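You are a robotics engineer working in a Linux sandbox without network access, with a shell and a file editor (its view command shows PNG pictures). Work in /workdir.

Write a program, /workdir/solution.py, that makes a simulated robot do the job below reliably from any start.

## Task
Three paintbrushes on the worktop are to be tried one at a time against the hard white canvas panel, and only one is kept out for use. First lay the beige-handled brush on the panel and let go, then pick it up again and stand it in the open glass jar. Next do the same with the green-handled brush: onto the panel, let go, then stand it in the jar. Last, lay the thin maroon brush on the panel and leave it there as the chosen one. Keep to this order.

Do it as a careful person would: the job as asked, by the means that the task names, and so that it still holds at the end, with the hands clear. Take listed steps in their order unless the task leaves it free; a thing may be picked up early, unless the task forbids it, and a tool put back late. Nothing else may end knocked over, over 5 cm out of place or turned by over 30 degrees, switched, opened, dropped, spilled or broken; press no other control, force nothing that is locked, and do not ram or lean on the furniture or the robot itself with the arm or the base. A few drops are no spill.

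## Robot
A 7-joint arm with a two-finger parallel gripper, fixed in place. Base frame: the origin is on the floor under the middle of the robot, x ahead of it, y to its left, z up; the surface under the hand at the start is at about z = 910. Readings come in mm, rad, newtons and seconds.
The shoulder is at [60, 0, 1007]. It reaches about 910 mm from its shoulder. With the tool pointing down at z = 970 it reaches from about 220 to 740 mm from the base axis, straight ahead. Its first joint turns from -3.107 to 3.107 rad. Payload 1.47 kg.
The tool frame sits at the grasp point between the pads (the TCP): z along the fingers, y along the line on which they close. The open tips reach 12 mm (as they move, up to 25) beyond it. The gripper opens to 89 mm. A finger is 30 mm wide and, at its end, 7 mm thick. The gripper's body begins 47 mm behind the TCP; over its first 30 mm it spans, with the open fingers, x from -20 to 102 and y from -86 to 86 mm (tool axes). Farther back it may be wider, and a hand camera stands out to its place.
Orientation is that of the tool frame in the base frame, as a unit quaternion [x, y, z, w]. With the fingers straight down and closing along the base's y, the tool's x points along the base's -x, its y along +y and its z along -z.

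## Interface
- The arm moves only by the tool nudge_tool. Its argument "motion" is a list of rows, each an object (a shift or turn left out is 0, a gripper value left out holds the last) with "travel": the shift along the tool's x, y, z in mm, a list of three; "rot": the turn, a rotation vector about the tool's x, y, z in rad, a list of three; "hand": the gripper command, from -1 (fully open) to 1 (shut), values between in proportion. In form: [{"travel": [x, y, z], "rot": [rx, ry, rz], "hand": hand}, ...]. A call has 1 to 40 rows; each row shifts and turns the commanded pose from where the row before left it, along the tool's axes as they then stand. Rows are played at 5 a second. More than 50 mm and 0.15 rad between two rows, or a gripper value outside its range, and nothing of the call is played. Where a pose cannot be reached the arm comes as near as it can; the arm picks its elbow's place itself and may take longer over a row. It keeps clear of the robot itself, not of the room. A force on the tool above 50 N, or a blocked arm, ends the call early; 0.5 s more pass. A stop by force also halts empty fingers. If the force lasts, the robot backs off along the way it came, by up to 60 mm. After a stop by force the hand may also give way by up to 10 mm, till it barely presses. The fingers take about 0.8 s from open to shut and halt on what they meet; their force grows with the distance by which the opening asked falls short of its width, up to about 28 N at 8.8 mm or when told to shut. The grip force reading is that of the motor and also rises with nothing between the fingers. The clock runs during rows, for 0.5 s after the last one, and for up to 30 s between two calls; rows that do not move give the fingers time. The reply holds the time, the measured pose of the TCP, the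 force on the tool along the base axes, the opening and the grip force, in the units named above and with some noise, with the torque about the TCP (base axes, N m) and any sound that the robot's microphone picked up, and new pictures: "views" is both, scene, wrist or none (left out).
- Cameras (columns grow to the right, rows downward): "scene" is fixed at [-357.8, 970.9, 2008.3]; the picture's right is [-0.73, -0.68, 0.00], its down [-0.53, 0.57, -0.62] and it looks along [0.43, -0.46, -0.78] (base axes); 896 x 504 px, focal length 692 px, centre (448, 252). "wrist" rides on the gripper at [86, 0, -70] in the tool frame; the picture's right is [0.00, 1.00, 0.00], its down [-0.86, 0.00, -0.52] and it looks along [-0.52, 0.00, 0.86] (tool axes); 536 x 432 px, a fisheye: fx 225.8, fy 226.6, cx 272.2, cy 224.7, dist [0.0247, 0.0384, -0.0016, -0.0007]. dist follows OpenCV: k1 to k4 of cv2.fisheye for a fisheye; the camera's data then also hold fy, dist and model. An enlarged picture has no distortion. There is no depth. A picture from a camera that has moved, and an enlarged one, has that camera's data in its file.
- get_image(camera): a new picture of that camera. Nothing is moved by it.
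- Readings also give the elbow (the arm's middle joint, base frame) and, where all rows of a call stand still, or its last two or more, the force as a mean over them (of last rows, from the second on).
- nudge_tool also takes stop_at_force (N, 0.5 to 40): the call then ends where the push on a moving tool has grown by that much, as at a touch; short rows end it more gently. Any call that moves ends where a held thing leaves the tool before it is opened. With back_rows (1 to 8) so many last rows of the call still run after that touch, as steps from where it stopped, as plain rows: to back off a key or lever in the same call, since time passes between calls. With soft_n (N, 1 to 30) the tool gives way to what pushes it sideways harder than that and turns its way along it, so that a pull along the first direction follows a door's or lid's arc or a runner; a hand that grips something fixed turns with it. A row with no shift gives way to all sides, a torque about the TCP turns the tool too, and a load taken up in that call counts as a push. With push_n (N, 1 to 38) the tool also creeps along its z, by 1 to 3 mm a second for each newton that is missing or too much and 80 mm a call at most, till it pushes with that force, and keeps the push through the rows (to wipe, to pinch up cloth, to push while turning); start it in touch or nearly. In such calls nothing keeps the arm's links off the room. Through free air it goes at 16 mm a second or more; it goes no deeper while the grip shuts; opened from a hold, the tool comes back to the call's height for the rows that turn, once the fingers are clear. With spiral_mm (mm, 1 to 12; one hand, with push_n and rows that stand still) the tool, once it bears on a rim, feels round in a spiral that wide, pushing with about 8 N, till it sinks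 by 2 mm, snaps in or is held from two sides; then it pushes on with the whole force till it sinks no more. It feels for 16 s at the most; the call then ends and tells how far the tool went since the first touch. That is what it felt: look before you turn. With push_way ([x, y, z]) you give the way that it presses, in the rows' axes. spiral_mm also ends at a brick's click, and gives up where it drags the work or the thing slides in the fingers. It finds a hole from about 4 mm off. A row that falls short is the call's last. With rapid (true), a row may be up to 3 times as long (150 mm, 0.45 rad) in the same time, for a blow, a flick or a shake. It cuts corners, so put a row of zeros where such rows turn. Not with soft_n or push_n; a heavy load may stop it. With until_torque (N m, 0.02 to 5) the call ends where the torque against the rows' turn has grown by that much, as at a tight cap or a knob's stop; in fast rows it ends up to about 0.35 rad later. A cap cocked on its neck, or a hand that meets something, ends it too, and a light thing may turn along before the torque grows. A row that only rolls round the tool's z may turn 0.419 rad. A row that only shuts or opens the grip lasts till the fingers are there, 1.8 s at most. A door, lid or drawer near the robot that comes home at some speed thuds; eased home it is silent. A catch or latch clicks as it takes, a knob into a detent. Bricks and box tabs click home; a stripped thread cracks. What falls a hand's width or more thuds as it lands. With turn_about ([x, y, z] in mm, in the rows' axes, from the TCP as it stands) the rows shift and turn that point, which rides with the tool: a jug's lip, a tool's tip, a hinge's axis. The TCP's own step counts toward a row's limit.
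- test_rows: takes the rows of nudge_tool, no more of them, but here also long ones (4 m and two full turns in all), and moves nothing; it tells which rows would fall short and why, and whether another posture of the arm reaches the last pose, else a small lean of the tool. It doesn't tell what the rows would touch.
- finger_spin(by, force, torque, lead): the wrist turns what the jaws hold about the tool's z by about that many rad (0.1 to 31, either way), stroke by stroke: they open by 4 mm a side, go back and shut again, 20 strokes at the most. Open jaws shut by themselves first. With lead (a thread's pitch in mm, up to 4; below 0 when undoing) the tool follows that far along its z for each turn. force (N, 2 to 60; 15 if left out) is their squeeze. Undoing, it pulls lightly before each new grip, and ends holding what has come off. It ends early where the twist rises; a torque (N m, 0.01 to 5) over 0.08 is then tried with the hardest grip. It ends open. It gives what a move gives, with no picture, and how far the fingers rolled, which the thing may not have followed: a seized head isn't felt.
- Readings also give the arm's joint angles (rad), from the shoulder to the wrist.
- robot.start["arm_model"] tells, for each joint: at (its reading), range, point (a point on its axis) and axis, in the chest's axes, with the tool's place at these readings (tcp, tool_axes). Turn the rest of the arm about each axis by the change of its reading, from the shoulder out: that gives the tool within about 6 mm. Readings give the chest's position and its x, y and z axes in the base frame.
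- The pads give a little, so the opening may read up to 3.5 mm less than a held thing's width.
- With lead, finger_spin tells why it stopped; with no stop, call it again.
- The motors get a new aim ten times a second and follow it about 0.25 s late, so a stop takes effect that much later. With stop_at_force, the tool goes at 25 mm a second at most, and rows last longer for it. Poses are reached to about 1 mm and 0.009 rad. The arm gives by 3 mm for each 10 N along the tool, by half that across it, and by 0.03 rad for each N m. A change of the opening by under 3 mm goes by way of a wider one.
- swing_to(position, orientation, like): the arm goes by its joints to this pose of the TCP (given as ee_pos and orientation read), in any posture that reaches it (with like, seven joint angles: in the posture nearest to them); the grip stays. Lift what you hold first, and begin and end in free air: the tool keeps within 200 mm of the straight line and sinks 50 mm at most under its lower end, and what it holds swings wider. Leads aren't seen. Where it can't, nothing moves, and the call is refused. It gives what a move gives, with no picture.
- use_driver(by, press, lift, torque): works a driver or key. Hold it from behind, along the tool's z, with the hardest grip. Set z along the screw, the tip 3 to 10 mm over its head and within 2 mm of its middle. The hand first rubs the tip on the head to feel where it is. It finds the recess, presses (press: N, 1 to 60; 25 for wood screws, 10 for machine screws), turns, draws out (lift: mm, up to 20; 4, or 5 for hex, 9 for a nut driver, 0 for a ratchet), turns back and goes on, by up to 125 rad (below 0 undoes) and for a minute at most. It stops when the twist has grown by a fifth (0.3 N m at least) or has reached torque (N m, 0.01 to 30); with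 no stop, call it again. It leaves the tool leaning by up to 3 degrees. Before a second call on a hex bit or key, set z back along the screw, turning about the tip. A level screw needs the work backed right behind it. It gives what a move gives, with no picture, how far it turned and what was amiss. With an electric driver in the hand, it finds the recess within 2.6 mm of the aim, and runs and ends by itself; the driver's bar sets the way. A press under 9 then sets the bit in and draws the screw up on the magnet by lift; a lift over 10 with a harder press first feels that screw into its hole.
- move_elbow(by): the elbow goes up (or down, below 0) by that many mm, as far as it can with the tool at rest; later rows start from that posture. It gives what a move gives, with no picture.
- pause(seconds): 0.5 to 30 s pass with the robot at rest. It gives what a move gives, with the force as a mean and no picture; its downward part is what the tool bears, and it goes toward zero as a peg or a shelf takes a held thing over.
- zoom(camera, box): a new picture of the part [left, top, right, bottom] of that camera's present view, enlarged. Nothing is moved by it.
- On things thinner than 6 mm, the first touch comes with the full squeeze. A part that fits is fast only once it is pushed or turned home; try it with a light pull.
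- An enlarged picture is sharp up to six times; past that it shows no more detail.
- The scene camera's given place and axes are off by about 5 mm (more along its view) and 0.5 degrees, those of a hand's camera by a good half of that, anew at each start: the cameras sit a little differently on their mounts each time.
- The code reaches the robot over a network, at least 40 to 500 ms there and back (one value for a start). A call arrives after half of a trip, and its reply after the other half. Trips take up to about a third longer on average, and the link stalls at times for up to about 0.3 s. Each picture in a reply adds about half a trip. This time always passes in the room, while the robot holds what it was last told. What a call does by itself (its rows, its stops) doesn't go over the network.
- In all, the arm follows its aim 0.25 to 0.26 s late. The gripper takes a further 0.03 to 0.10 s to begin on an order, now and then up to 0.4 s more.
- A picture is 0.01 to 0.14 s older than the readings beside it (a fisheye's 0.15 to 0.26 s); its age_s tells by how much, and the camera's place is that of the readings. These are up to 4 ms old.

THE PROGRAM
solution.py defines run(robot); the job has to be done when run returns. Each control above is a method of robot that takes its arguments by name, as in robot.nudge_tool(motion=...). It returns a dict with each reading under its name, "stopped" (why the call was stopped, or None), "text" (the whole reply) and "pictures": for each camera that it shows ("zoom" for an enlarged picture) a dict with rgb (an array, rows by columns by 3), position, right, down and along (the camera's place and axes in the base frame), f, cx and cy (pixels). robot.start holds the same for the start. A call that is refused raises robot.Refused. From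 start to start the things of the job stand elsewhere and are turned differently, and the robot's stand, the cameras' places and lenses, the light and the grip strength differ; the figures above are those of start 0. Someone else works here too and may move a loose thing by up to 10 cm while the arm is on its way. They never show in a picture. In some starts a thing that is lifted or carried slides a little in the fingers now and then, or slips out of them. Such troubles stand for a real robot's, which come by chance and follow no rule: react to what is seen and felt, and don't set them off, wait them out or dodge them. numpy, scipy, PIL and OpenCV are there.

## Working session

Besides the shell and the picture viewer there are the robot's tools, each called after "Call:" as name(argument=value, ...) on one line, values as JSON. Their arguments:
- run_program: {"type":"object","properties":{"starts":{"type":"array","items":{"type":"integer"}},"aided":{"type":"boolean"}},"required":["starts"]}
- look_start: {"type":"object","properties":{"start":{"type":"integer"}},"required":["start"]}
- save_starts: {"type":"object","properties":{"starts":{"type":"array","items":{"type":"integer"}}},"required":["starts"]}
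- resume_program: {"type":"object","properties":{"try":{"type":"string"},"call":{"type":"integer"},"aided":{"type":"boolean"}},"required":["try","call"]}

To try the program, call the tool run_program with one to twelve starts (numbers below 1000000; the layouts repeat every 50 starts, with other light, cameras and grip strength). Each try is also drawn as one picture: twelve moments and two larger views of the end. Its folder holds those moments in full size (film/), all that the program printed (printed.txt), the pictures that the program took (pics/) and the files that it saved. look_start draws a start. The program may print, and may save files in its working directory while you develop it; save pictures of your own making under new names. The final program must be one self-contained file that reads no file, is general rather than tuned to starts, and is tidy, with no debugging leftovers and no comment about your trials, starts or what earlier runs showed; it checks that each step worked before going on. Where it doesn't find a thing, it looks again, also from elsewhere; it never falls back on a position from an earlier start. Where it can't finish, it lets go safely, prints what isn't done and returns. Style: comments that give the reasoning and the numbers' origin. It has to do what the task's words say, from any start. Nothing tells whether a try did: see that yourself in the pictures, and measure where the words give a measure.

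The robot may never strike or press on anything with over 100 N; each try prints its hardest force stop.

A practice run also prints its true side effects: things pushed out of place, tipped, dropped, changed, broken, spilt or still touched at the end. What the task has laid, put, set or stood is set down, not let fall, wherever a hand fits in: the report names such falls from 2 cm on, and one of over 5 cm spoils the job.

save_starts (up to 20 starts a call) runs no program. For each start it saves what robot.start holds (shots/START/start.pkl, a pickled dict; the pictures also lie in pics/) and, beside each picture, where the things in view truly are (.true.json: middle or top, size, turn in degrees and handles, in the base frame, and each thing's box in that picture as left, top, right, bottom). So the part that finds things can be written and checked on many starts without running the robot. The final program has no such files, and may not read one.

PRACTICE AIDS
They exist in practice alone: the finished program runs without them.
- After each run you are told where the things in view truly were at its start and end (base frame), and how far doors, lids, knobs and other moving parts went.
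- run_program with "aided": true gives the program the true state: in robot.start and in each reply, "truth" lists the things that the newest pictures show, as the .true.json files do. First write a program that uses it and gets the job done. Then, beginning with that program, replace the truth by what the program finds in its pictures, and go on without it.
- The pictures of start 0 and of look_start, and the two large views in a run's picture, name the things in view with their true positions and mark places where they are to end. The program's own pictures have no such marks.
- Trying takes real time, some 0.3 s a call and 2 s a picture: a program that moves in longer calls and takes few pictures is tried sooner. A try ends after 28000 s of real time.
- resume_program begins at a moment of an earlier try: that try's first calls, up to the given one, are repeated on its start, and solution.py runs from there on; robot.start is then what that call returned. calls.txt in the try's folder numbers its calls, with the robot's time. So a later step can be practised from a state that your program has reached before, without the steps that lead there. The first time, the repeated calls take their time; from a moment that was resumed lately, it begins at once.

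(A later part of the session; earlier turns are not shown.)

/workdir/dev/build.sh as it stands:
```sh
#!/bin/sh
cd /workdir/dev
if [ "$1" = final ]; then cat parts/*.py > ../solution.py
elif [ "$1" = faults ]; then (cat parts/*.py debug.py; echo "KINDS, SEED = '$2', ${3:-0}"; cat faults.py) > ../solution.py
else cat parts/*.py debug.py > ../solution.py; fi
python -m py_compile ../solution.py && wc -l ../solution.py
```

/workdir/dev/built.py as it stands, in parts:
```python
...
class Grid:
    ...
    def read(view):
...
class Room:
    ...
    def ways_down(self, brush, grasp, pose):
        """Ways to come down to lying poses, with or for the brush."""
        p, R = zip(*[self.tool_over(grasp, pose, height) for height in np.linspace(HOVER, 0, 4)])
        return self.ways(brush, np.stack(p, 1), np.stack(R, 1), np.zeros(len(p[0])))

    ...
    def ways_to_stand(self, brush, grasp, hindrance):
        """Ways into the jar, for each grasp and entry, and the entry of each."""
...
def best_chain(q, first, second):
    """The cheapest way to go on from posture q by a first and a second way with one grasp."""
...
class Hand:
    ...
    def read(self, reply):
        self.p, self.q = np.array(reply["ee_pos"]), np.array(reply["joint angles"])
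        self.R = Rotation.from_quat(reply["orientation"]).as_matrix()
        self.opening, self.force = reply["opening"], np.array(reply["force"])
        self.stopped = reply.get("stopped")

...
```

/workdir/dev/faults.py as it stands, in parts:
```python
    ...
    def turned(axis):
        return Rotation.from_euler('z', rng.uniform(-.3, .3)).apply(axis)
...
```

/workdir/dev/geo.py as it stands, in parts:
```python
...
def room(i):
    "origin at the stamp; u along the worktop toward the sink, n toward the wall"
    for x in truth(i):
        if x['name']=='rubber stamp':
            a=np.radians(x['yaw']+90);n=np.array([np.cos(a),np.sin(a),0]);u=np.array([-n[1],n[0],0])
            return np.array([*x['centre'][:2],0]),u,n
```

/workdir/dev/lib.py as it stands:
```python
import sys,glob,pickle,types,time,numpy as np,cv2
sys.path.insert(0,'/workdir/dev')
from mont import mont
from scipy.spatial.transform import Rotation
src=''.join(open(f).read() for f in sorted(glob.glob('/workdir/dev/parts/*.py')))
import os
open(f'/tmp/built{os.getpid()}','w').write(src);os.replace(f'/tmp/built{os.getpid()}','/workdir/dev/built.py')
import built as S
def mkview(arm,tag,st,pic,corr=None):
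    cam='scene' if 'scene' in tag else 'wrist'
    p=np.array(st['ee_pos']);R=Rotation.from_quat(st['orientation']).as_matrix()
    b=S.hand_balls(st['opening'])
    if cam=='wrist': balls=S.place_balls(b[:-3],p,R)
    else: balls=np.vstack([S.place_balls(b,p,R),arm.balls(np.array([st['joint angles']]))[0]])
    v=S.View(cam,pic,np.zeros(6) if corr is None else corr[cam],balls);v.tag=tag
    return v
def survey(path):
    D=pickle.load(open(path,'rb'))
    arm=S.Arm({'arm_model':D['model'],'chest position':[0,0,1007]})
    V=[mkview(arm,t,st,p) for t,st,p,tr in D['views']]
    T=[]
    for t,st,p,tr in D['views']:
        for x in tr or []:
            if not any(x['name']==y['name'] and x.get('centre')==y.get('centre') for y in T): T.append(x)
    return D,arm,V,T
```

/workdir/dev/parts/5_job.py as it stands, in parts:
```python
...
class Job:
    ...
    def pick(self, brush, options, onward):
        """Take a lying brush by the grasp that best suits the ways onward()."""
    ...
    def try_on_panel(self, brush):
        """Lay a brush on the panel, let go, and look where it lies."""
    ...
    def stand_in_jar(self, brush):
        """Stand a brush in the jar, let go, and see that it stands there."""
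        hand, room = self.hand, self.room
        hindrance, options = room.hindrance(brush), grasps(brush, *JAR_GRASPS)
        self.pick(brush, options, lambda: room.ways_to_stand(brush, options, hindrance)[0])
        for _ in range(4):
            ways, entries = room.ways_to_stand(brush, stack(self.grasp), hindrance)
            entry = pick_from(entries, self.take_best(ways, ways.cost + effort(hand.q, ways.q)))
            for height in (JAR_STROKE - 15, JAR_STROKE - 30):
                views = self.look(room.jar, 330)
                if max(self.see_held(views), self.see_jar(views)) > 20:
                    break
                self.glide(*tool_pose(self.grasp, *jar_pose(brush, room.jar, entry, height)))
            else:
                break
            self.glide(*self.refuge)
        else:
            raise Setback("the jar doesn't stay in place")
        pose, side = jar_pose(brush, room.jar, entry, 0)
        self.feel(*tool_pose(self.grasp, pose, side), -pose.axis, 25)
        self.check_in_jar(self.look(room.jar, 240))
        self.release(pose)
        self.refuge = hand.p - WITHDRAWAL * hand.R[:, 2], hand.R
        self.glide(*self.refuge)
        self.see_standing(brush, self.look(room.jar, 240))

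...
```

Call:
run_program(starts=[101,102,104,106,116,118], aided=true)

```text
start 101: the program ran to its end; ended at 543 s after 338 calls; force stops 0; side effects: none; picture: runs/014_start101/film.png
truly, at the start (base frame, mm): flat paintbrush middle [140.0, 390.0, 917.0], turned 161.0 degrees; small canvas panel middle [375.0, 291.0, 912.0], turned -135.0 degrees; brush jar top [238.0, 727.0, 914.0], turned -155.0 degrees; flat paintbrush middle [276.0, 501.0, 917.0], turned 158.0 degrees; short maroon paintbrush middle [509.0, 414.0, 914.0], turned -76.0 degrees; rubber stamp middle [497.0, 108.0, 949.0], turned -45.0 degrees; ink pad middle [585.0, 203.0, 918.0], turned -45.0 degrees; green paint pump head middle [706.0, 373.0, 1095.0], slid to -0.0 (shut 0.0, open 20.0)
truly, at the end (base frame, mm): flat paintbrush middle [215.0, 729.0, 1023.0], turned 167.0 degrees; small canvas panel middle [371.0, 290.0, 912.0], turned -135.0 degrees; brush jar top [238.0, 727.0, 914.0], turned -155.0 degrees; flat paintbrush middle [255.0, 713.0, 1024.0], turned -58.0 degrees; short maroon paintbrush middle [372.0, 285.0, 918.0], turned -80.0 degrees; water mister trigger middle [458.0, 671.0, 1090.0], turned to -0.0 degrees (shut 0.0, open 20.0); water mister middle [441.0, 646.0, 1022.0], turned -125.0 degrees; glass jar middle [238.0, 727.0, 961.0], turned -155.0 degrees
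truly, parts that move: green paint pump head slides from 0 (shut) to 20 (open) mm: -0 at the start, -0 to -0 on the way, -0 at the end; water mister trigger turns from 0 (shut) to 20 (open) degrees: -0 at the start, -0 to -0 on the way, -0 at the end; tap spout turns from 0 (shut) to 60 (open) degrees: 0 at the start, 0 to 0 on the way, 0 at the end; tap lever turns from 0 (shut) to 40 (open) degrees: -0 at the start, -0 to -0 on the way, -0 at the end
321 FAULT drop at [ 343.  418. 1062.]
328 Setback: the green brush has slipped out of the fingers
540 Done: two brushes stand in the jar, the maroon one lies on the panel.

start 102: the program ran to its end; ended at 452 s after 291 calls; force stops 0; side effects: none; picture: runs/014_start102/film.png
truly, at the start (base frame, mm): flat paintbrush middle [43.0, 462.0, 917.0], turned 139.0 degrees; small canvas panel middle [320.0, 304.0, 912.0], turned 109.0 degrees; brush jar top [161.0, 709.0, 914.0], turned 6.0 degrees; flat paintbrush middle [107.0, 580.0, 917.0], turned 163.0 degrees; short maroon paintbrush middle [425.0, 464.0, 914.0], turned 143.0 degrees; glass jar middle [161.0, 709.0, 961.0], turned 6.0 degrees
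truly, at the end (base frame, mm): flat paintbrush middle [330.0, 541.0, 917.0], turned 43.0 degrees; small canvas panel middle [321.0, 309.0, 912.0], turned 111.0 degrees; brush jar top [161.0, 709.0, 914.0], turned 6.0 degrees; flat paintbrush middle [107.0, 580.0, 917.0], turned 163.0 degrees; short maroon paintbrush middle [484.0, 514.0, 914.0], turned 123.0 degrees; green paint pump head middle [616.0, 412.0, 1095.0], slid to -0.0 (shut 0.0, open 20.0); rubber stamp middle [462.0, 144.0, 949.0], turned -45.0 degrees; ink pad middle [550.0, 239.0, 918.0], turned -45.0 degrees; green paint pump middle [631.0, 427.0, 988.0], turned -45.0 degrees; mixing cup middle [468.0, 590.0, 936.0], turned 135.0 degrees; water mister trigger middle [423.0, 706.0, 1090.0], turned to -0.0 degrees (shut 0.0, open 20.0); water mister middle [405.0, 681.0, 1022.0], turned -125.0 degrees; mixing cup middle [579.0, 552.0, 936.0], turned 135.0 degrees
truly, parts that move: water mister trigger turns from 0 (shut) to 20 (open) degrees: -0 at the start, -0 to -0 on the way, -0 at the end; green paint pump head slides from 0 (shut) to 20 (open) mm: -0 at the start, -0 to -0 on the way, -0 at the end
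148 FAULT drop at [ 319.  456. 1096.]
153 Setback: the beige brush has slipped out of the fingers
214 Setback: no free way for the arm
271 Setback: no free way for the arm
331 Setback: no free way for the arm
390 Setback: no free way for the arm
446 Setback: no free way for the arm
452 Not done: the beige brush is still to be stood in the jar; the green brush is still to be laid on the panel; the green brush is still to be stood in the jar; the maroon brush is still to be laid on the panel

start 104: the program ran to its end; ended at 473 s after 342 calls; force stops 0; side effects: none; picture: runs/014_start104/film.png
truly, at the start (base frame, mm): flat paintbrush middle [323.0, 339.0, 917.0], turned 83.0 degrees; small canvas panel middle [382.0, 40.0, 912.0], turned -70.0 degrees; brush jar top [554.0, 143.0, 914.0], turned -56.0 degrees; flat paintbrush middle [440.0, 368.0, 917.0], turned 90.0 degrees; short maroon paintbrush middle [608.0, 30.0, 914.0], turned 15.0 degrees; rubber stamp middle [378.0, -175.0, 949.0], turned -90.0 degrees; ink pad middle [508.0, -170.0, 918.0], turned -90.0 degrees; green paint pump head middle [677.0, -87.0, 1095.0], slid to -0.0 (shut 0.0, open 20.0); green paint pump middle [698.0, -87.0, 988.0], turned -90.0 degrees; glass jar middle [554.0, 143.0, 961.0], turned -56.0 degrees; mixing cup middle [750.0, 38.0, 936.0], turned 90.0 degrees
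truly, at the end (base frame, mm): flat paintbrush middle [564.0, 163.0, 1023.0], turned 60.0 degrees; small canvas panel middle [388.0, 38.0, 912.0], turned -72.0 degrees; flat paintbrush middle [573.0, 154.0, 1025.0], turned 53.0 degrees; short maroon paintbrush middle [389.0, 34.0, 918.0], turned -126.0 degrees; glass jar middle [554.0, 143.0, 961.0], turned -56.0 degrees; green paint pump head middle [677.0, -87.0, 1095.0], slid to -0.0 (shut 0.0, open 20.0); rubber stamp middle [378.0, -175.0, 949.0], turned -90.0 degrees; ink pad middle [508.0, -170.0, 918.0], turned -90.0 degrees; water mister trigger middle [748.0, 251.0, 1090.0], turned to -0.0 degrees (shut 0.0, open 20.0); water mister middle [718.0, 245.0, 1022.0], turned -170.0 degrees; mixing cup middle [698.0, 143.0, 936.0], turned 90.0 degrees; green paint pump middle [698.0, -87.0, 988.0], turned -90.0 degrees; mixing cup middle [750.0, 38.0, 936.0], turned 90.0 degrees
truly, parts that move: green paint pump head slides from 0 (shut) to 20 (open) mm: -0 at the start, -0 to -0 on the way, -0 at the end; water mister trigger turns from 0 (shut) to 20 (open) degrees: -0 at the start, -0 to -0 on the way, -0 at the end
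222 FAULT drop at [ 417.   98. 1046.]
228 Setback: the green brush has slipped out of the fingers
472 Done: two brushes stand in the jar, the maroon one lies on the panel.

start 106: the program ran to its end; ended at 545 s after 341 calls; force stops 0; side effects: none; picture: runs/014_start106/film.png
truly, at the start (base frame, mm): flat paintbrush middle [217.0, 483.0, 917.0], turned 50.0 degrees; small canvas panel middle [321.0, 355.0, 912.0], turned 100.0 degrees; brush jar top [272.0, 713.0, 914.0], turned -14.0 degrees; flat paintbrush middle [155.0, 648.0, 917.0], turned 116.0 degrees; short maroon paintbrush middle [404.0, 503.0, 914.0], turned 135.0 degrees; rubber stamp middle [462.0, 214.0, 949.0], turned -45.0 degrees; green paint pump head middle [624.0, 433.0, 1095.0], slid to -0.0 (shut 0.0, open 20.0); ink pad middle [550.0, 310.0, 918.0], turned -45.0 degrees
truly, at the end (base frame, mm): flat paintbrush middle [293.0, 713.0, 1023.0], turned 10.0 degrees; small canvas panel middle [323.0, 353.0, 912.0], turned 101.0 degrees; brush jar top [272.0, 713.0, 914.0], turned -14.0 degrees; flat paintbrush middle [250.0, 715.0, 1024.0], turned -169.0 degrees; short maroon paintbrush middle [326.0, 355.0, 918.0], turned -135.0 degrees; glass jar middle [272.0, 713.0, 961.0], turned -14.0 degrees; water mister trigger middle [423.0, 777.0, 1090.0], turned to -0.0 degrees (shut 0.0, open 20.0); water mister middle [405.0, 752.0, 1022.0], turned -125.0 degrees; mixing cup middle [477.0, 611.0, 936.0], turned 135.0 degrees; green paint pump head middle [624.0, 433.0, 1095.0], slid to -0.0 (shut 0.0, open 20.0); rubber stamp middle [462.0, 214.0, 949.0], turned -45.0 degrees; ink pad middle [550.0, 310.0, 918.0], turned -45.0 degrees
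truly, parts that move: green paint pump head slides from 0 (shut) to 20 (open) mm: -0 at the start, -0 to -0 on the way, -0 at the end; water mister trigger turns from 0 (shut) to 20 (open) degrees: -0 at the start, -0 to -0 on the way, -0 at the end
405 FAULT drop at [ 342.  426. 1043.]
412 Setback: the maroon brush has slipped out of the fingers
541 Done: two brushes stand in the jar, the maroon one lies on the panel.

start 116: the program ran to its end; ended at 655 s after 426 calls; force stops 0; side effects: none; picture: runs/014_start116/film.png
truly, at the start (base frame, mm): flat paintbrush middle [513.0, -119.0, 917.0], turned 40.0 degrees; small canvas panel middle [310.0, -374.0, 912.0], turned 139.0 degrees; brush jar top [784.0, -258.0, 914.0], turned 72.0 degrees; flat paintbrush middle [547.0, -205.0, 917.0], turned 42.0 degrees; short maroon paintbrush middle [484.0, -454.0, 914.0], turned 108.0 degrees
truly, at the end (base frame, mm): flat paintbrush middle [798.0, -241.0, 1024.0], turned 40.0 degrees; small canvas panel middle [312.0, -380.0, 912.0], turned 140.0 degrees; brush jar top [784.0, -258.0, 914.0], turned 72.0 degrees; flat paintbrush middle [755.0, -136.0, 924.0], turned 49.0 degrees; short maroon paintbrush middle [484.0, -454.0, 914.0], turned 108.0 degrees; rubber stamp middle [144.0, -532.0, 949.0], turned -135.0 degrees; water mister trigger middle [706.0, -493.0, 1090.0], turned to -0.0 degrees (shut 0.0, open 20.0); water mister middle [681.0, -476.0, 1022.0], turned 145.0 degrees; ink pad middle [239.0, -621.0, 918.0], turned -135.0 degrees; mixing cup middle [537.0, -592.0, 936.0], turned 45.0 degrees; green paint pump head middle [359.0, -740.0, 1095.0], slid to -0.0 (shut 0.0, open 20.0)
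truly, parts that move: water mister trigger turns from 0 (shut) to 20 (open) degrees: -0 at the start, -0 to -0 on the way, -0 at the end; tap spout turns from 0 (shut) to 60 (open) degrees: 0 at the start, 0 to 0 on the way, 0 at the end; green paint pump head slides from 0 (shut) to 20 (open) mm: -0 at the start, -0 to -0 on the way, -0 at the end; tap lever turns from 0 (shut) to 40 (open) degrees: -0 at the start, -0 to -0 on the way, -0 at the end
281 FAULT drop at [ 687. -281. 1123.]
287 Setback: the green brush has slipped out of the fingers
354 Setback: the green brush isn't in sight
430 Setback: no free way for the arm
496 Setback: no free way for the arm
573 Setback: no free way for the arm
648 Setback: no free way for the arm
655 Not done: the green brush is still to be stood in the jar; the maroon brush is still to be laid on the panel

start 118: the program ran to its end; ended at 482 s after 340 calls; force stops 0; side effects: none; picture: runs/014_start118/film.png
truly, at the start (base frame, mm): flat paintbrush middle [103.0, 407.0, 917.0], turned 143.0 degrees; small canvas panel middle [293.0, 279.0, 912.0], turned -135.0 degrees; brush jar top [379.0, 450.0, 914.0], turned 174.0 degrees; flat paintbrush middle [137.0, 546.0, 917.0], turned 154.0 degrees; short maroon paintbrush middle [463.0, 408.0, 914.0], turned 43.0 degrees; rubber stamp middle [462.0, 144.0, 949.0], turned -45.0 degrees; ink pad middle [550.0, 239.0, 918.0], turned -45.0 degrees; green paint pump head middle [623.0, 361.0, 1095.0], slid to -0.0 (shut 0.0, open 20.0); glass jar middle [379.0, 450.0, 961.0], turned 174.0 degrees
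truly, at the end (base frame, mm): flat paintbrush middle [384.0, 471.0, 1023.0], turned 82.0 degrees; small canvas panel middle [289.0, 280.0, 912.0], turned -135.0 degrees; flat paintbrush middle [370.0, 470.0, 1025.0], turned 90.0 degrees; short maroon paintbrush middle [289.0, 280.0, 918.0], turned 99.0 degrees; glass jar middle [379.0, 450.0, 961.0], turned 174.0 degrees; green paint pump head middle [623.0, 361.0, 1095.0], slid to -0.0 (shut 0.0, open 20.0); rubber stamp middle [462.0, 144.0, 949.0], turned -45.0 degrees; ink pad middle [550.0, 239.0, 918.0], turned -45.0 degrees; mixing cup middle [475.0, 539.0, 936.0], turned 135.0 degrees; green paint pump middle [638.0, 376.0, 988.0], turned -45.0 degrees; water mister trigger middle [423.0, 706.0, 1090.0], turned to -0.0 degrees (shut 0.0, open 20.0); water mister middle [405.0, 681.0, 1022.0], turned -125.0 degrees; top sink unit drawer middle [395.0, 418.0, 787.0], slid to 0.0 (shut 0.0, open 475.0); mixing cup middle [586.0, 501.0, 936.0], turned 135.0 degrees
truly, parts that move: green paint pump head slides from 0 (shut) to 20 (open) mm: -0 at the start, -0 to -0 on the way, -0 at the end; top sink unit drawer slides from 0 (shut) to 475 (open) mm: 0 at the start, 0 to 0 on the way, 0 at the end; water mister trigger turns from 0 (shut) to 20 (open) degrees: -0 at the start, -0 to -0 on the way, -0 at the end; second sink unit drawer slides from 0 (shut) to 475 (open) mm: 0 at the start, 0 to 0 on the way, 0 at the end
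229 FAULT drop at [ 282.  330. 1042.]
234 Setback: the green brush has slipped out of the fingers
480 Done: two brushes stand in the jar, the maroon one lies on the panel.
```

```bash
cd /workdir; grep -E "lying_brush maroo|FAULT|look0" runs/014_start102/log.txt | cut -c1-120 | head -24; grep -A32 "FAULT" runs/014_start116/log.txt | grep -v -E "swing|standing" | cut -c1-140; cd dev; python - <<'E'
import cv2,numpy as np
a=cv2.imread('../runs/014_start102/film.png');b=cv2.imread('../runs/014_start116/film.png')
cv2.imwrite('m.png',np.vstack([a[600:],b[600:]]))
E
```

```text
  24.4   look00
  24.4   lying_brush maroo 0.82 [427 463 914] yaw 143 tilt 0 err [2 -1 0] yaw 143 tilt 1
  63.0   look01
  66.9   look02
  82.7   look03
  87.6   look04
  91.6   look05
 105.7   look06
 125.7   look07
 129.0   look08
 144.7   look09
 147.9 PRINT FAULT drop at [ 319.  456. 1096.]
 179.8   lying_brush maroo 0.55 [503 485 914] yaw 122 tilt 0 err [19 -29 0] yaw 123 tilt 21
 238.1   lying_brush maroo 0.63 [485 515 914] yaw 122 tilt 0 err [1 1 0] yaw 123 tilt 21
 297.4   lying_brush maroo 0.63 [485 514 914] yaw 122 tilt 0 err [1 -0 0] yaw 123 tilt 21
 357.6   lying_brush maroo 0.62 [485 513 914] yaw 122 tilt 0 err [1 -1 0] yaw 123 tilt 21
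 413.1   lying_brush maroo 0.62 [486 513 914] yaw 122 tilt 0 err [2 -1 0] yaw 123 tilt 21
 280.7 PRINT FAULT drop at [ 687. -281. 1123.]
 281.8   nudge [686.6 -281.6 1123.1] F [-0.1 0.7 -0.9] open 30.0 0.2 
 284.2   nudge [686.6 -281.6 1123.0] F [0.1 0.5 -0.3] open 0.0 21.1 
 286.6 PRINT Setback: the green brush has slipped out of the fingers
 287.8   nudge [779.5 -228.6 1211.7] F [0.4 0.5 0.6] open 32.1 0.0 
 289.0 TAKE_STOCK
 295.2   nudge [679.3 -161.5 1195.1] F [0.5 0.0 0.5] open 88.6 0.1 
 314.1   look23
 314.1   panel 0.53 [309 -380 914] yaw -41 err [-3 -0 2] yaw 140 tilt 0
 314.1   jar 0.42 [784 -260 910]
 314.1   lying_brush beige 0.14 [825 -265 917] yaw -171 tilt 0 err [27 -24 -107] yaw 40 tilt 69
 314.1   lying_brush green 0.30 [783 -103 917] yaw -129 tilt 0 err [28 33 -7] yaw 49 tilt 165
 314.1   lying_brush maroo 0.80 [485 -454 914] yaw 108 tilt 0 err [1 0 0] yaw 108 tilt 1
 314.1 STAND_IN_JAR green brush
 346.3   nudge [115.5 -612.2 1195.1] F [0.0 0.1 0.5] open 31.4 0.2 
 354.2   look24
 354.2   lying_brush green 0.27 [781 -105 917] yaw -133 tilt 0 err [26 31 -7] yaw 49 tilt 165
 354.2 PRINT Setback: the green brush isn't in sight
 358.0 TAKE_STOCK
 363.3   nudge [679.2 -161.3 1194.7] F [0.5 -0.2 0.3] open 88.8 0.0 
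```

View /workdir/dev/m.png

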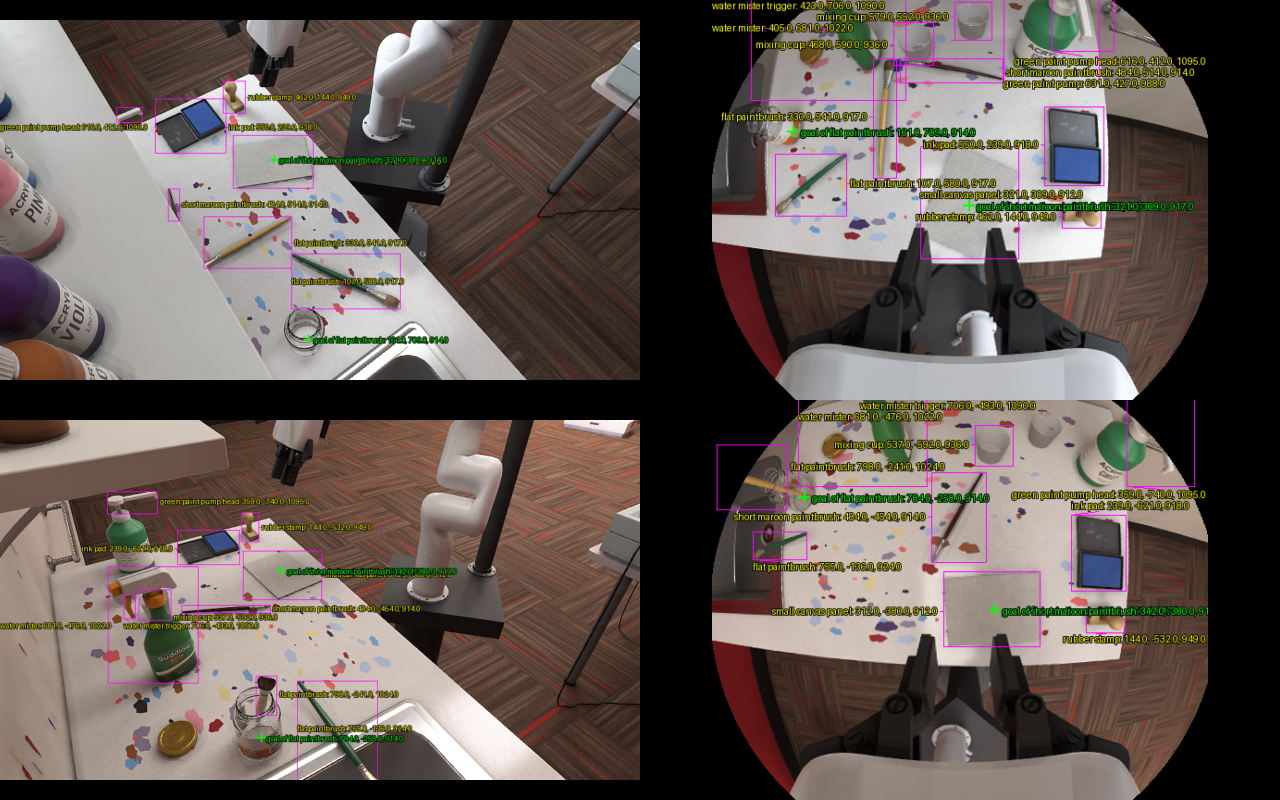

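```bash
cd /workdir/dev; python - <<'E'
p='parts/5_job.py';s=open(p).read()
old="""        self.pick(brush, options, lambda: room.ways_to_stand(brush, options, hindrance)[0])
"""
new="""
        def onward():
            return room.ways_to_stand(brush, options, hindrance)[0]

        ways = room.ways_down(brush, options, room.brushes[brush])
        if np.isinf(best_chain(None, ways, onward())).all():
            # Lying like this it can't be taken for the jar; on the panel it can be turned.
            return self.try_on_panel(brush)
        self.pick(brush, options, onward)
"""
assert old in s
s=s.replace(old,new)
open(p,'w').write(s)
E
./build.sh faults move; rm -rf ../runs/00[1-9]*/pics
```

```text
1742 ../solution.py
```

Call:
run_program(starts=[103,105,107,108,109,110], aided=true)

```text
start 103: the program ran to its end; ended at 492 s after 292 calls; force stops 0; side effects: none; picture: runs/015_start103/film.png
truly, at the start (base frame, mm): flat paintbrush middle [142.0, 523.0, 917.0], turned 143.0 degrees; small canvas panel middle [373.0, 378.0, 912.0], turned -107.0 degrees; brush jar top [187.0, 731.0, 914.0], turned 82.0 degrees; flat paintbrush middle [208.0, 590.0, 917.0], turned 135.0 degrees; short maroon paintbrush middle [546.0, 473.0, 914.0], turned 139.0 degrees; rubber stamp middle [462.0, 144.0, 949.0], turned -45.0 degrees; ink pad middle [550.0, 239.0, 918.0], turned -45.0 degrees
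truly, at the end (base frame, mm): flat paintbrush middle [188.0, 753.0, 1023.0], turned 93.0 degrees; small canvas panel middle [375.0, 380.0, 912.0], turned -106.0 degrees; brush jar top [187.0, 731.0, 914.0], turned 82.0 degrees; flat paintbrush middle [189.0, 709.0, 1025.0], turned -62.0 degrees; short maroon paintbrush middle [379.0, 379.0, 918.0], turned 130.0 degrees; glass jar middle [187.0, 731.0, 961.0], turned 82.0 degrees; water mister trigger middle [423.0, 706.0, 1090.0], turned to -0.0 degrees (shut 0.0, open 20.0); water mister middle [405.0, 681.0, 1022.0], turned -125.0 degrees
truly, parts that move: green paint pump head slides from 0 (shut) to 20 (open) mm: -0 at the start, -0 to -0 on the way, -0 at the end; top sink unit drawer slides from 0 (shut) to 475 (open) mm: 0 at the start, 0 to 0 on the way, 0 at the end; water mister trigger turns from 0 (shut) to 20 (open) degrees: -0 at the start, -0 to -0 on the way, -0 at the end; second sink unit drawer slides from 0 (shut) to 475 (open) mm: 0 at the start, 0 to 0 on the way, 0 at the end; tap spout turns from 0 (shut) to 60 (open) degrees: 0 at the start, 0 to 0 on the way, 0 at the end; tap lever turns from 0 (shut) to 40 (open) degrees: -0 at the start, -0 to -0 on the way, -0 at the end
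36 FAULT belief moved panel [-12. -40.   0.]
238 FAULT belief moved brush [74. 26.  0.]
402 FAULT belief moved panel [-36. -60.   0.]
488 Done: two brushes stand in the jar, the maroon one lies on the panel.

start 105: the program ran to its end; ended at 649 s after 477 calls; force stops 0; side effects: none; picture: runs/015_start105/film.png
truly, at the start (base frame, mm): flat paintbrush middle [93.0, 475.0, 917.0], turned 135.0 degrees; small canvas panel middle [324.0, 327.0, 912.0], turned -4.0 degrees; brush jar top [214.0, 783.0, 914.0], turned 44.0 degrees; flat paintbrush middle [212.0, 574.0, 917.0], turned 10.0 degrees; short maroon paintbrush middle [474.0, 474.0, 914.0], turned 130.0 degrees
truly, at the end (base frame, mm): flat paintbrush middle [194.0, 793.0, 1023.0], turned 152.0 degrees; small canvas panel middle [330.0, 330.0, 912.0], turned -3.0 degrees; brush jar top [214.0, 783.0, 914.0], turned 44.0 degrees; flat paintbrush middle [221.0, 763.0, 1026.0], turned -39.0 degrees; short maroon paintbrush middle [328.0, 332.0, 918.0], turned 122.0 degrees; water mister trigger middle [458.0, 741.0, 1090.0], turned to -0.0 degrees (shut 0.0, open 20.0); water mister middle [441.0, 716.0, 1022.0], turned -125.0 degrees; glass jar middle [214.0, 783.0, 961.0], turned 44.0 degrees; mixing cup middle [498.0, 561.0, 936.0], turned 135.0 degrees
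truly, parts that move: water mister trigger turns from 0 (shut) to 20 (open) degrees: -0 at the start, -0 to -0 on the way, -0 at the end; green paint pump head slides from 0 (shut) to 20 (open) mm: -0 at the start, -0 to -0 on the way, -0 at the end; tap spout turns from 0 (shut) to 60 (open) degrees: 0 at the start, 0 to 0 on the way, 0 at the end; tap lever turns from 0 (shut) to 40 (open) degrees: -0 at the start, -0 to -0 on the way, -0 at the end
182 FAULT belief moved brush [-64. -55.   0.]
240 FAULT belief moved jar [-2. 74.  0.]
308 Setback: the green brush has been pushed aside in the fingers
325 Setback: the green brush has slipped out of the fingers
444 Setback: the green brush has been pushed aside in the fingers
494 FAULT belief moved jar [ 13. -56.   0.]
648 Done: two brushes stand in the jar, the maroon one lies on the panel.

start 107: the program ran to its end; ended at 2767 s after 2278 calls; force stops 0; side effects: none; picture: runs/015_start107/film.png
truly, at the start (base frame, mm): flat paintbrush middle [58.0, 444.0, 917.0], turned 176.0 degrees; small canvas panel middle [322.0, 298.0, 912.0], turned -81.0 degrees; brush jar top [459.0, 739.0, 914.0], turned -140.0 degrees; flat paintbrush middle [187.0, 569.0, 917.0], turned 135.0 degrees; short maroon paintbrush middle [459.0, 466.0, 914.0], turned 91.0 degrees; water mister middle [370.0, 646.0, 1022.0], turned -125.0 degrees; water mister trigger middle [387.0, 671.0, 1090.0], turned to -0.0 degrees (shut 0.0, open 20.0); lid middle [283.0, 778.0, 917.0], turned 135.0 degrees
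truly, at the end (base frame, mm): flat paintbrush middle [454.0, 717.0, 1024.0], turned -115.0 degrees; small canvas panel middle [302.0, 276.0, 912.0], turned -83.0 degrees; brush jar top [459.0, 739.0, 914.0], turned -140.0 degrees; flat paintbrush middle [315.0, 268.0, 921.0], turned 151.0 degrees; short maroon paintbrush middle [459.0, 466.0, 914.0], turned 91.0 degrees; rubber stamp middle [426.0, 108.0, 949.0], turned -45.0 degrees; ink pad middle [515.0, 203.0, 918.0], turned -45.0 degrees; water mister trigger middle [387.0, 671.0, 1090.0], turned to -0.0 degrees (shut 0.0, open 20.0); water mister middle [370.0, 646.0, 1022.0], turned -125.0 degrees; green paint pump head middle [677.0, 415.0, 1095.0], slid to -0.0 (shut 0.0, open 20.0)
truly, parts that move: water mister trigger turns from 0 (shut) to 20 (open) degrees: -0 at the start, -0 to -0 on the way, -0 at the end; green paint pump head slides from 0 (shut) to 20 (open) mm: -0 at the start, -0 to -0 on the way, -0 at the end; top sink unit drawer slides from 0 (shut) to 475 (open) mm: 0 at the start, 0 to 0 on the way, 0 at the end
100 FAULT belief moved brush [10. 69.  0.]
179 FAULT belief moved panel [-13. -59.   0.]
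216 Setback: the panel isn't in sight
262 FAULT belief moved jar [-63.   6.   0.]
384 Setback: no free way for the arm
1508 Setback: the green brush doesn't lie well on the panel
2767 Not done: the green brush is still to be stood in the jar; the maroon brush is still to be laid on the panel

start 108: the program ran to its end; ended at 476 s after 315 calls; force stops 0; side effects: none; picture: runs/015_start108/film.png
truly, at the start (base frame, mm): flat paintbrush middle [1.0, 552.0, 917.0], turned 126.0 degrees; small canvas panel middle [233.0, 328.0, 912.0], turned 29.0 degrees; brush jar top [149.0, 634.0, 914.0], turned 18.0 degrees; flat paintbrush middle [111.0, 564.0, 917.0], turned 135.0 degrees; short maroon paintbrush middle [383.0, 407.0, 914.0], turned -74.0 degrees; green paint pump head middle [600.0, 409.0, 1095.0], slid to -0.0 (shut 0.0, open 20.0); rubber stamp middle [391.0, 144.0, 949.0], turned -45.0 degrees; ink pad middle [479.0, 239.0, 918.0], turned -45.0 degrees; green paint pump middle [615.0, 424.0, 988.0], turned -45.0 degrees; mixing cup middle [453.0, 587.0, 936.0], turned 135.0 degrees; water mister trigger middle [352.0, 706.0, 1090.0], turned to -0.0 degrees (shut 0.0, open 20.0); water mister middle [334.0, 681.0, 1022.0], turned -125.0 degrees; mixing cup middle [564.0, 549.0, 936.0], turned 135.0 degrees; glass jar middle [149.0, 634.0, 961.0], turned 18.0 degrees; cream paint bottle middle [498.0, 597.0, 1478.0], turned -36.0 degrees; dark blue paint bottle middle [419.0, 659.0, 1476.0], turned -61.0 degrees
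truly, at the end (base frame, mm): flat paintbrush middle [142.0, 655.0, 1023.0], turned 110.0 degrees; small canvas panel middle [238.0, 337.0, 912.0], turned 30.0 degrees; flat paintbrush middle [152.0, 612.0, 1025.0], turned -112.0 degrees; short maroon paintbrush middle [239.0, 336.0, 918.0], turned -24.0 degrees; glass jar middle [149.0, 634.0, 961.0], turned 18.0 degrees; water mister trigger middle [352.0, 706.0, 1090.0], turned to -0.0 degrees (shut 0.0, open 20.0); water mister middle [334.0, 681.0, 1022.0], turned -125.0 degrees; mixing cup middle [453.0, 587.0, 936.0], turned 135.0 degrees
truly, parts that move: green paint pump head slides from 0 (shut) to 20 (open) mm: -0 at the start, -0 to -0 on the way, -0 at the end; water mister trigger turns from 0 (shut) to 20 (open) degrees: -0 at the start, -0 to -0 on the way, -0 at the end
131 FAULT belief moved brush [49. 40.  0.]
298 FAULT belief moved jar [83.  5.  0.]
473 Done: two brushes stand in the jar, the maroon one lies on the panel.

start 109: the program ran to its end; ended at 495 s after 339 calls; force stops 0; side effects: none; picture: runs/015_start109/film.png
truly, at the start (base frame, mm): flat paintbrush middle [105.0, 387.0, 917.0], turned 140.0 degrees; small canvas panel middle [315.0, 231.0, 912.0], turned -135.0 degrees; brush jar top [136.0, 596.0, 914.0], turned 164.0 degrees; flat paintbrush middle [156.0, 467.0, 917.0], turned 135.0 degrees; short maroon paintbrush middle [372.0, 405.0, 914.0], turned 103.0 degrees; glass jar middle [136.0, 596.0, 961.0], turned 164.0 degrees; water mister trigger middle [458.0, 671.0, 1090.0], turned to -0.0 degrees (shut 0.0, open 20.0); mixing cup middle [498.0, 491.0, 936.0], turned 135.0 degrees; water mister middle [441.0, 646.0,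 1022.0], turned -125.0 degrees
truly, at the end (base frame, mm): flat paintbrush middle [128.0, 616.0, 1023.0], turned 108.0 degrees; small canvas panel middle [316.0, 232.0, 912.0], turned -135.0 degrees; flat paintbrush middle [141.0, 618.0, 1025.0], turned 100.0 degrees; short maroon paintbrush middle [315.0, 234.0, 918.0], turned -8.0 degrees; glass jar middle [136.0, 596.0, 961.0], turned 164.0 degrees; water mister trigger middle [458.0, 671.0, 1090.0], turned to -0.0 degrees (shut 0.0, open 20.0); water mister middle [441.0, 646.0, 1022.0], turned -125.0 degrees; mixing cup middle [498.0, 491.0, 936.0], turned 135.0 degrees
truly, parts that move: water mister trigger turns from 0 (shut) to 20 (open) degrees: -0 at the start, -0 to -0 on the way, -0 at the end; tap spout turns from 0 (shut) to 60 (open) degrees: 0 at the start, 0 to 0 on the way, 0 at the end; green paint pump head slides from 0 (shut) to 20 (open) mm: -0 at the start, -0 to -0 on the way, -0 at the end
116 FAULT belief moved jar [ 70. -51.   0.]
271 FAULT belief moved jar [-62. -40.   0.]
350 FAULT belief moved brush [64. -3.  0.]
368 Setback: the maroon brush isn't in sight
492 Done: two brushes stand in the jar, the maroon one lies on the panel.

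start 110: the program ran to its end; ended at 496 s after 301 calls; force stops 0; side effects: none; picture: runs/015_start110/film.png
truly, at the start (base frame, mm): flat paintbrush middle [82.0, 554.0, 917.0], turned 135.0 degrees; small canvas panel middle [340.0, 424.0, 912.0], turned -110.0 degrees; brush jar top [151.0, 580.0, 914.0], turned 36.0 degrees; flat paintbrush middle [137.0, 744.0, 917.0], turned 47.0 degrees; short maroon paintbrush middle [443.0, 602.0, 914.0], turned 133.0 degrees; glass jar middle [151.0, 580.0, 961.0], turned 36.0 degrees
truly, at the end (base frame, mm): flat paintbrush middle [170.0, 591.0, 1023.0], turned 32.0 degrees; small canvas panel middle [343.0, 426.0, 912.0], turned -109.0 degrees; brush jar top [151.0, 580.0, 914.0], turned 36.0 degrees; flat paintbrush middle [160.0, 600.0, 1025.0], turned 39.0 degrees; short maroon paintbrush middle [344.0, 425.0, 918.0], turned -163.0 degrees; glass jar middle [151.0, 580.0, 961.0], turned 36.0 degrees; water mister trigger middle [458.0, 741.0, 1090.0], turned to -0.0 degrees (shut 0.0, open 20.0); water mister middle [441.0, 716.0, 1022.0], turned -125.0 degrees; mixing cup middle [487.0, 641.0, 936.0], turned 135.0 degrees; green paint pump head middle [635.0, 464.0, 1095.0], slid to -0.0 (shut 0.0, open 20.0)
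truly, parts that move: water mister trigger turns from 0 (shut) to 20 (open) degrees: -0 at the start, -0 to -0 on the way, -0 at the end; green paint pump head slides from 0 (shut) to 20 (open) mm: -0 at the start, -0 to -0 on the way, -0 at the end; top sink unit drawer slides from 0 (shut) to 475 (open) mm: 0 at the start, 0 to 0 on the way, 0 at the end; second sink unit drawer slides from 0 (shut) to 475 (open) mm: 0 at the start, 0 to 0 on the way, 0 at the end; tap lever turns from 0 (shut) to 40 (open) degrees: -0 at the start, -0 to -0 on the way, -0 at the end; tap spout turns from 0 (shut) to 60 (open) degrees: 0 at the start, 0 to 0 on the way, 0 at the end
35 FAULT belief moved brush [-66.  40.   0.]
145 FAULT belief moved jar [  4. -45.   0.]
247 FAULT belief moved brush [ 51. -21.   0.]
492 Done: two brushes stand in the jar, the maroon one lies on the panel.
```

```bash
cd /workdir; awk '$1>255 && $1<450' runs/015_start105/log.txt | grep -v -E "swing|lying_brush (beige|maroo)|standing_brush (green|maroo)" | cut -c1-175 | head -70
```

```text
 258.1   look22
 258.1   lying_brush green 0.73 [340 319 921] yaw 121 tilt 0 err [3 1 -0] yaw 122 tilt 9
 266.1   nudge [322.1 349.0 942.8] F [0.4 0.1 0.8] open 32.5 0.5 stopped in row 13: TOUCH
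 270.4   nudge [322.2 348.9 944.0] F [0.1 -0.1 1.1] open 13.3 20.4 
 274.1   look23
 274.1   held_brush green 0.82 station 25 (slid -0) pivot 0.8 yaw 123 tilt -1 err [0 0 -2] yaw 123 tilt 9 TRUE-in-hand [15.2 -0.1 39.2]
 280.7   look24
 280.7   held_brush green 0.72 station 26 (slid -1) pivot 0.6 yaw -21 tilt 80 err [0 2 -1] yaw -26 tilt 96 TRUE-in-hand [15.6 0.3 38.9]
 280.7   jar 0.38 [214 783 910] err [0 -0 0] yaw 44 tilt 0
 280.7   standing_brush beige 1.81 [195 789 1022] yaw 156 tilt 65 err [3 -1 -1] yaw 157 tilt 70
 287.6   look25
 287.6   held_brush green 0.73 station 23 (slid 2) pivot 0.9 yaw -32 tilt 81 err [-0 1 1] yaw -38 tilt 100 TRUE-in-hand [15.7 -0.1 38.4]
 287.6   jar 0.39 [214 781 910] err [0 -2 0] yaw 44 tilt 0
 287.6   standing_brush beige 2.24 [195 790 1023] yaw 157 tilt 65 err [3 -0 -0] yaw 157 tilt 70
 291.2   look26
 291.2   held_brush green 0.74 station 26 (slid -2) pivot -1.0 yaw -34 tilt 79 err [-1 1 -1] yaw -37 tilt 101 TRUE-in-hand [15.3 -0.3 39.0]
 291.2   jar 0.36 [215 781 910] err [1 -2 0] yaw 44 tilt 0
 291.2   standing_brush beige 2.22 [196 790 1023] yaw 158 tilt 65 err [4 -0 -0] yaw 157 tilt 70
 307.4   nudge [242.7 762.6 1063.0] F [-0.1 0.6 0.7] open 13.3 20.1 stopped in row 16: TOUCH
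 308.4   look27
 308.4   jar 0.19 [218 784 910] err [4 1 0] yaw 44 tilt 0
 308.4   held_brush green 0.51 station 24 (slid -12) pivot 39.9 yaw 107 tilt 54 err [8 -19 -1] yaw -36 tilt 99 TRUE-in-hand [14.9 -0.2 38.6]
 308.4 PRINT Setback: the green brush has been pushed aside in the fingers
 313.9 PUT_ASIDE
 318.7   look28
 318.7   held_brush green 0.45 station 22 (slid 1) pivot 0.3 yaw 138 tilt -0 err [7 -7 17] yaw 138 tilt 42 TRUE-in-hand [16.2 -0.1 37.2]
 323.8   nudge [77.7 487.1 981.0] F [1.0 0.3 -0.3] open 0.0 14.8 stopped in row 19: the held thing left the tool; the commanded pose is now the measured one
 323.8   SOUND None ['heard: thud']
 324.9 PRINT Setback: the green brush has slipped out of the fingers
 326.1   nudge [77.6 487.0 980.9] F [-0.2 -0.1 0.6] open 32.0 0.0 
 329.6 TAKE_STOCK
 335.2   nudge [162.3 632.4 1194.9] F [0.1 0.4 -0.2] open 89.1 0.0 
 353.8   look29
 353.8   panel 0.42 [329 329 914] yaw -184 err [1 -0 2] yaw -4 tilt 0
 353.8   jar 0.43 [211 786 910]
 353.8   standing_brush beige 1.76 [190 790 1024] yaw 159 tilt 66 err [-2 -0 1] yaw 157 tilt 70
 353.8   lying_brush green 0.85 [80 476 917] yaw 133 tilt 0 err [-0 1 -0] yaw 133 tilt 5
 353.8 STAND_IN_JAR green brush
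 386.2   nudge [608.5 98.7 1195.0] F [0.8 -0.6 0.0] open 32.2 0.2 
 395.0   look30
 395.0   lying_brush green 0.65 [81 476 917] yaw 133 tilt 0 err [1 1 -0] yaw 133 tilt 5
 398.3   look31
 398.3   lying_brush green 0.71 [81 476 917] yaw 133 tilt 0 err [1 1 -0] yaw 133 tilt 5
 406.5   nudge [57.5 501.0 939.1] F [0.6 0.6 0.2] open 32.2 0.0 stopped in row 14: TOUCH
 410.6   nudge [57.6 500.9 940.0] F [-0.8 0.1 -0.8] open 13.0 20.2 
 414.6   look32
 414.6   held_brush green 0.83 station 24 (slid 0) pivot 1.0 yaw 133 tilt -1 err [0 0 -2] yaw 133 tilt 8 TRUE-in-hand [15.2 0.3 38.1]
 420.8   look33
 420.8   held_brush green 0.71 station 24 (slid -1) pivot 0.4 yaw -38 tilt 81 err [-1 0 -1] yaw -43 tilt 98 TRUE-in-hand [14.8 -0.4 38.2]
 420.8   jar 0.42 [215 781 910] err [1 -2 0] yaw 44 tilt 0
 420.8   standing_brush beige 2.20 [195 789 1023] yaw 157 tilt 65 err [3 -1 -0] yaw 157 tilt 70
 424.3   look34
 424.3   held_brush green 0.72 station 36 (slid -11) pivot -4.5 yaw -55 tilt 77 err [-2 4 -11] yaw -47 tilt 99 TRUE-in-hand [15.6 -0.5 38.0]
 424.3   jar 0.36 [215 781 910] err [1 -2 0] yaw 44 tilt 0
 424.3   standing_brush beige 2.26 [195 789 1023] yaw 157 tilt 65 err [3 -1 -0] yaw 157 tilt 70
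 442.4   nudge [241.3 760.3 1065.6] F [0.0 -0.4 0.9] open 13.0 20.0 stopped in row 25: TOUCH
 443.5   look35
 443.5   jar 0.24 [215 782 910] err [1 -1 0] yaw 44 tilt 0
 443.5   held_brush green 0.44 station 31 (slid -2) pivot 23.8 yaw 97 tilt 73 err [4 -10 -9] yaw -25 tilt 94 TRUE-in-hand [15.4 -0.3 38.9]
 443.5 PRINT Setback: the green brush has been pushed aside in the fingers
 448.1 PUT_ASIDE
```

```bash
cd /workdir; awk '$1>125 && $1<470' runs/015_start107/log.txt | grep -v -E "lying_brush (beige|maroo)|standing_brush (green|maroo)|look" | cut -c1-150 | grep -E "[A-Z]{4}|jar|standing|held" | grep -v TOUCH | head -50
```

```text
 143.8   held_brush beige 0.84 station 9 (slid -0) pivot -0.5 yaw 154 tilt 0 err [-1 0 -1] yaw 154 tilt 8 TRUE-in-hand [7.8 -0.5 26.7]
 152.4   held_brush beige 0.86 station 15 (slid -5) pivot -1.6 yaw -92 tilt 67 err [-0 5 -3] yaw -90 tilt 111 TRUE-in-hand [7.3 0.6 26.5]
 152.4   jar 0.19 [460 742 910] err [1 3 0] yaw -140 tilt 0
 156.3   held_brush beige 0.86 station 15 (slid 0) pivot 0.0 yaw -94 tilt 70 err [-2 4 -3] yaw -92 tilt 108 TRUE-in-hand [8.1 -0.5 26.4]
 156.3   jar 0.28 [459 740 910] err [-0 1 0] yaw -140 tilt 0
 173.3   jar 0.19 [459 744 910] err [-0 5 0] yaw -140 tilt 0
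 173.3   held_brush beige 0.80 station 10 (slid 4) pivot 0.9 yaw -162 tilt 82 err [-1 3 0] yaw -162 tilt 90 TRUE-in-hand [7.9 0.4 26.4]
 179.1   standing_brush beige 2.26 [454 720 1023] yaw -116 tilt 65 err [0 3 -1] yaw -115 tilt 106
 179.1 TRY_ON_PANEL green brush
 179.1 PRINT FAULT belief moved panel [-13. -59.   0.]
 212.8   held_brush green 0.88 station -2 (slid 1) pivot 0.0 yaw 135 tilt -0 err [-1 1 -1] yaw 135 tilt 2 TRUE-in-hand [0.1 -0.3 18.7]
 216.5   held_brush green 0.86 station -2 (slid 0) pivot 0.4 yaw 159 tilt -1 err [-2 0 -3] yaw 160 tilt 2 TRUE-in-hand [-0.0 -0.6 18.3]
 216.5 PRINT Setback: the panel isn't in sight
 219.9 PUT_ASIDE
 222.2   held_brush green 0.86 station -2 (slid 0) pivot 0.4 yaw 153 tilt -0 err [-2 0 -3] yaw 153 tilt 2 TRUE-in-hand [-0.2 -0.5 18.7]
 239.2 TAKE_STOCK
 261.9   jar 0.30 [457 742 910] err [-2 3 0] yaw -140 tilt 0
 261.9   standing_brush beige 1.75 [453 720 1023] yaw -115 tilt 65 err [-1 3 -1] yaw -115 tilt 106
 261.9 TRY_ON_PANEL green brush
 261.9 PRINT FAULT belief moved jar [-63.   6.   0.]
 317.5   held_brush green 0.85 station 21 (slid 0) pivot -0.0 yaw 153 tilt -0 err [-2 0 -1] yaw 153 tilt 13 TRUE-in-hand [22.5 -0.5 18.5]
 320.1   held_brush green 0.86 station 20 (slid 1) pivot -1.1 yaw 153 tilt 1 err [-2 1 -3] yaw 153 tilt 13 TRUE-in-hand [22.6 0.2 18.2]
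 324.2   held_brush green 0.87 station 18 (slid 2) pivot -0.7 yaw 154 tilt 1 err [-4 2 -7] yaw 154 tilt 13 TRUE-in-hand [22.7 0.0 17.9]
 339.8 STAND_IN_JAR green brush
 369.7   held_brush green 0.84 station 35 (slid 2) pivot 1.2 yaw 154 tilt -1 err [-1 -0 -2] yaw 154 tilt 9 TRUE-in-hand [24.6 0.1 45.0]
 380.1   held_brush green 0.82 station 37 (slid -3) pivot -0.1 yaw -137 tilt 73 err [2 1 -1] yaw -139 tilt 104 TRUE-in-hand [24.7 0.6 45.1]
 380.1   jar 0.19 [458 741 910] err [-1 2 0] yaw -140 tilt 0
 380.1   standing_brush beige 1.71 [453 717 1024] yaw -115 tilt 66 err [-1 0 -0] yaw -115 tilt 106
 384.4 PRINT Setback: no free way for the arm
 386.7 PUT_ASIDE
 386.7 REFUSED swing_to it found no way there; nothing moved [2.03 0.07 -0.08 1.83 -0.52 1.53 2.11] from [1.60 0.69 -0.24 0.90 -1.05 1.15 -1.58]
 393.5   held_brush green 0.86 station 35 (slid 2) pivot 0.4 yaw 176 tilt -0 err [-1 -0 -2] yaw 176 tilt 8 TRUE-in-hand [24.9 0.3 45.5]
 411.4 TAKE_STOCK
 432.8   jar 0.30 [457 742 910]
 432.8   standing_brush beige 1.72 [454 719 1023] yaw -116 tilt 66 err [-0 2 -1] yaw -115 tilt 106
 432.8 STAND_IN_JAR green brush
 432.8 TRY_ON_PANEL green brush
```

```bash
cd /workdir/dev; export OMP_NUM_THREADS=1; python t32.py 015_start105/look27 015_start105/look34; cp m.png m1.png; python looks.py 015_start105/look27 015_start105/look28
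```

```text
Pose(centre=array([15.89522873, -0.        , 40.26701096]), axis=array([-0.83055575,  0.        , -0.5569355 ])) Pose(centre=array([ 9.8979884 , -0.15175953, 27.48877368]), axis=array([-0.9915237 ,  0.01006442, -0.12953554])) 0.539314582699635 [14.93182503 -0.23399639 38.58025203]
wrist True [0.27, 0.25]
wrist True [0.4, 0.34]
scene False [0.07, 0.14]
scene False [0.56, 0.5]
wrist False [0.3, 0.29]
wrist False [0.54, 0.38]
Pose(centre=array([15.28224481, -0.        , 39.0444414 ]), axis=array([-0.83445116,  0.        , -0.5510819 ])) Pose(centre=array([ 1.57098870e+01, -3.67890817e-02,  3.96938837e+01]), axis=array([-0.8311165 ,  0.00146776, -0.5560964 ])) 0.7208863349810039 [15.60353097 -0.45022134 38.04822101]
wrist True [0.26, 0.21]
wrist True [0.38, 0.27]
scene False [0.2, 0.26]
scene False [0.19, 0.24]
wrist False [0.24, 0.3]
wrist False [0.35, 0.36]
```

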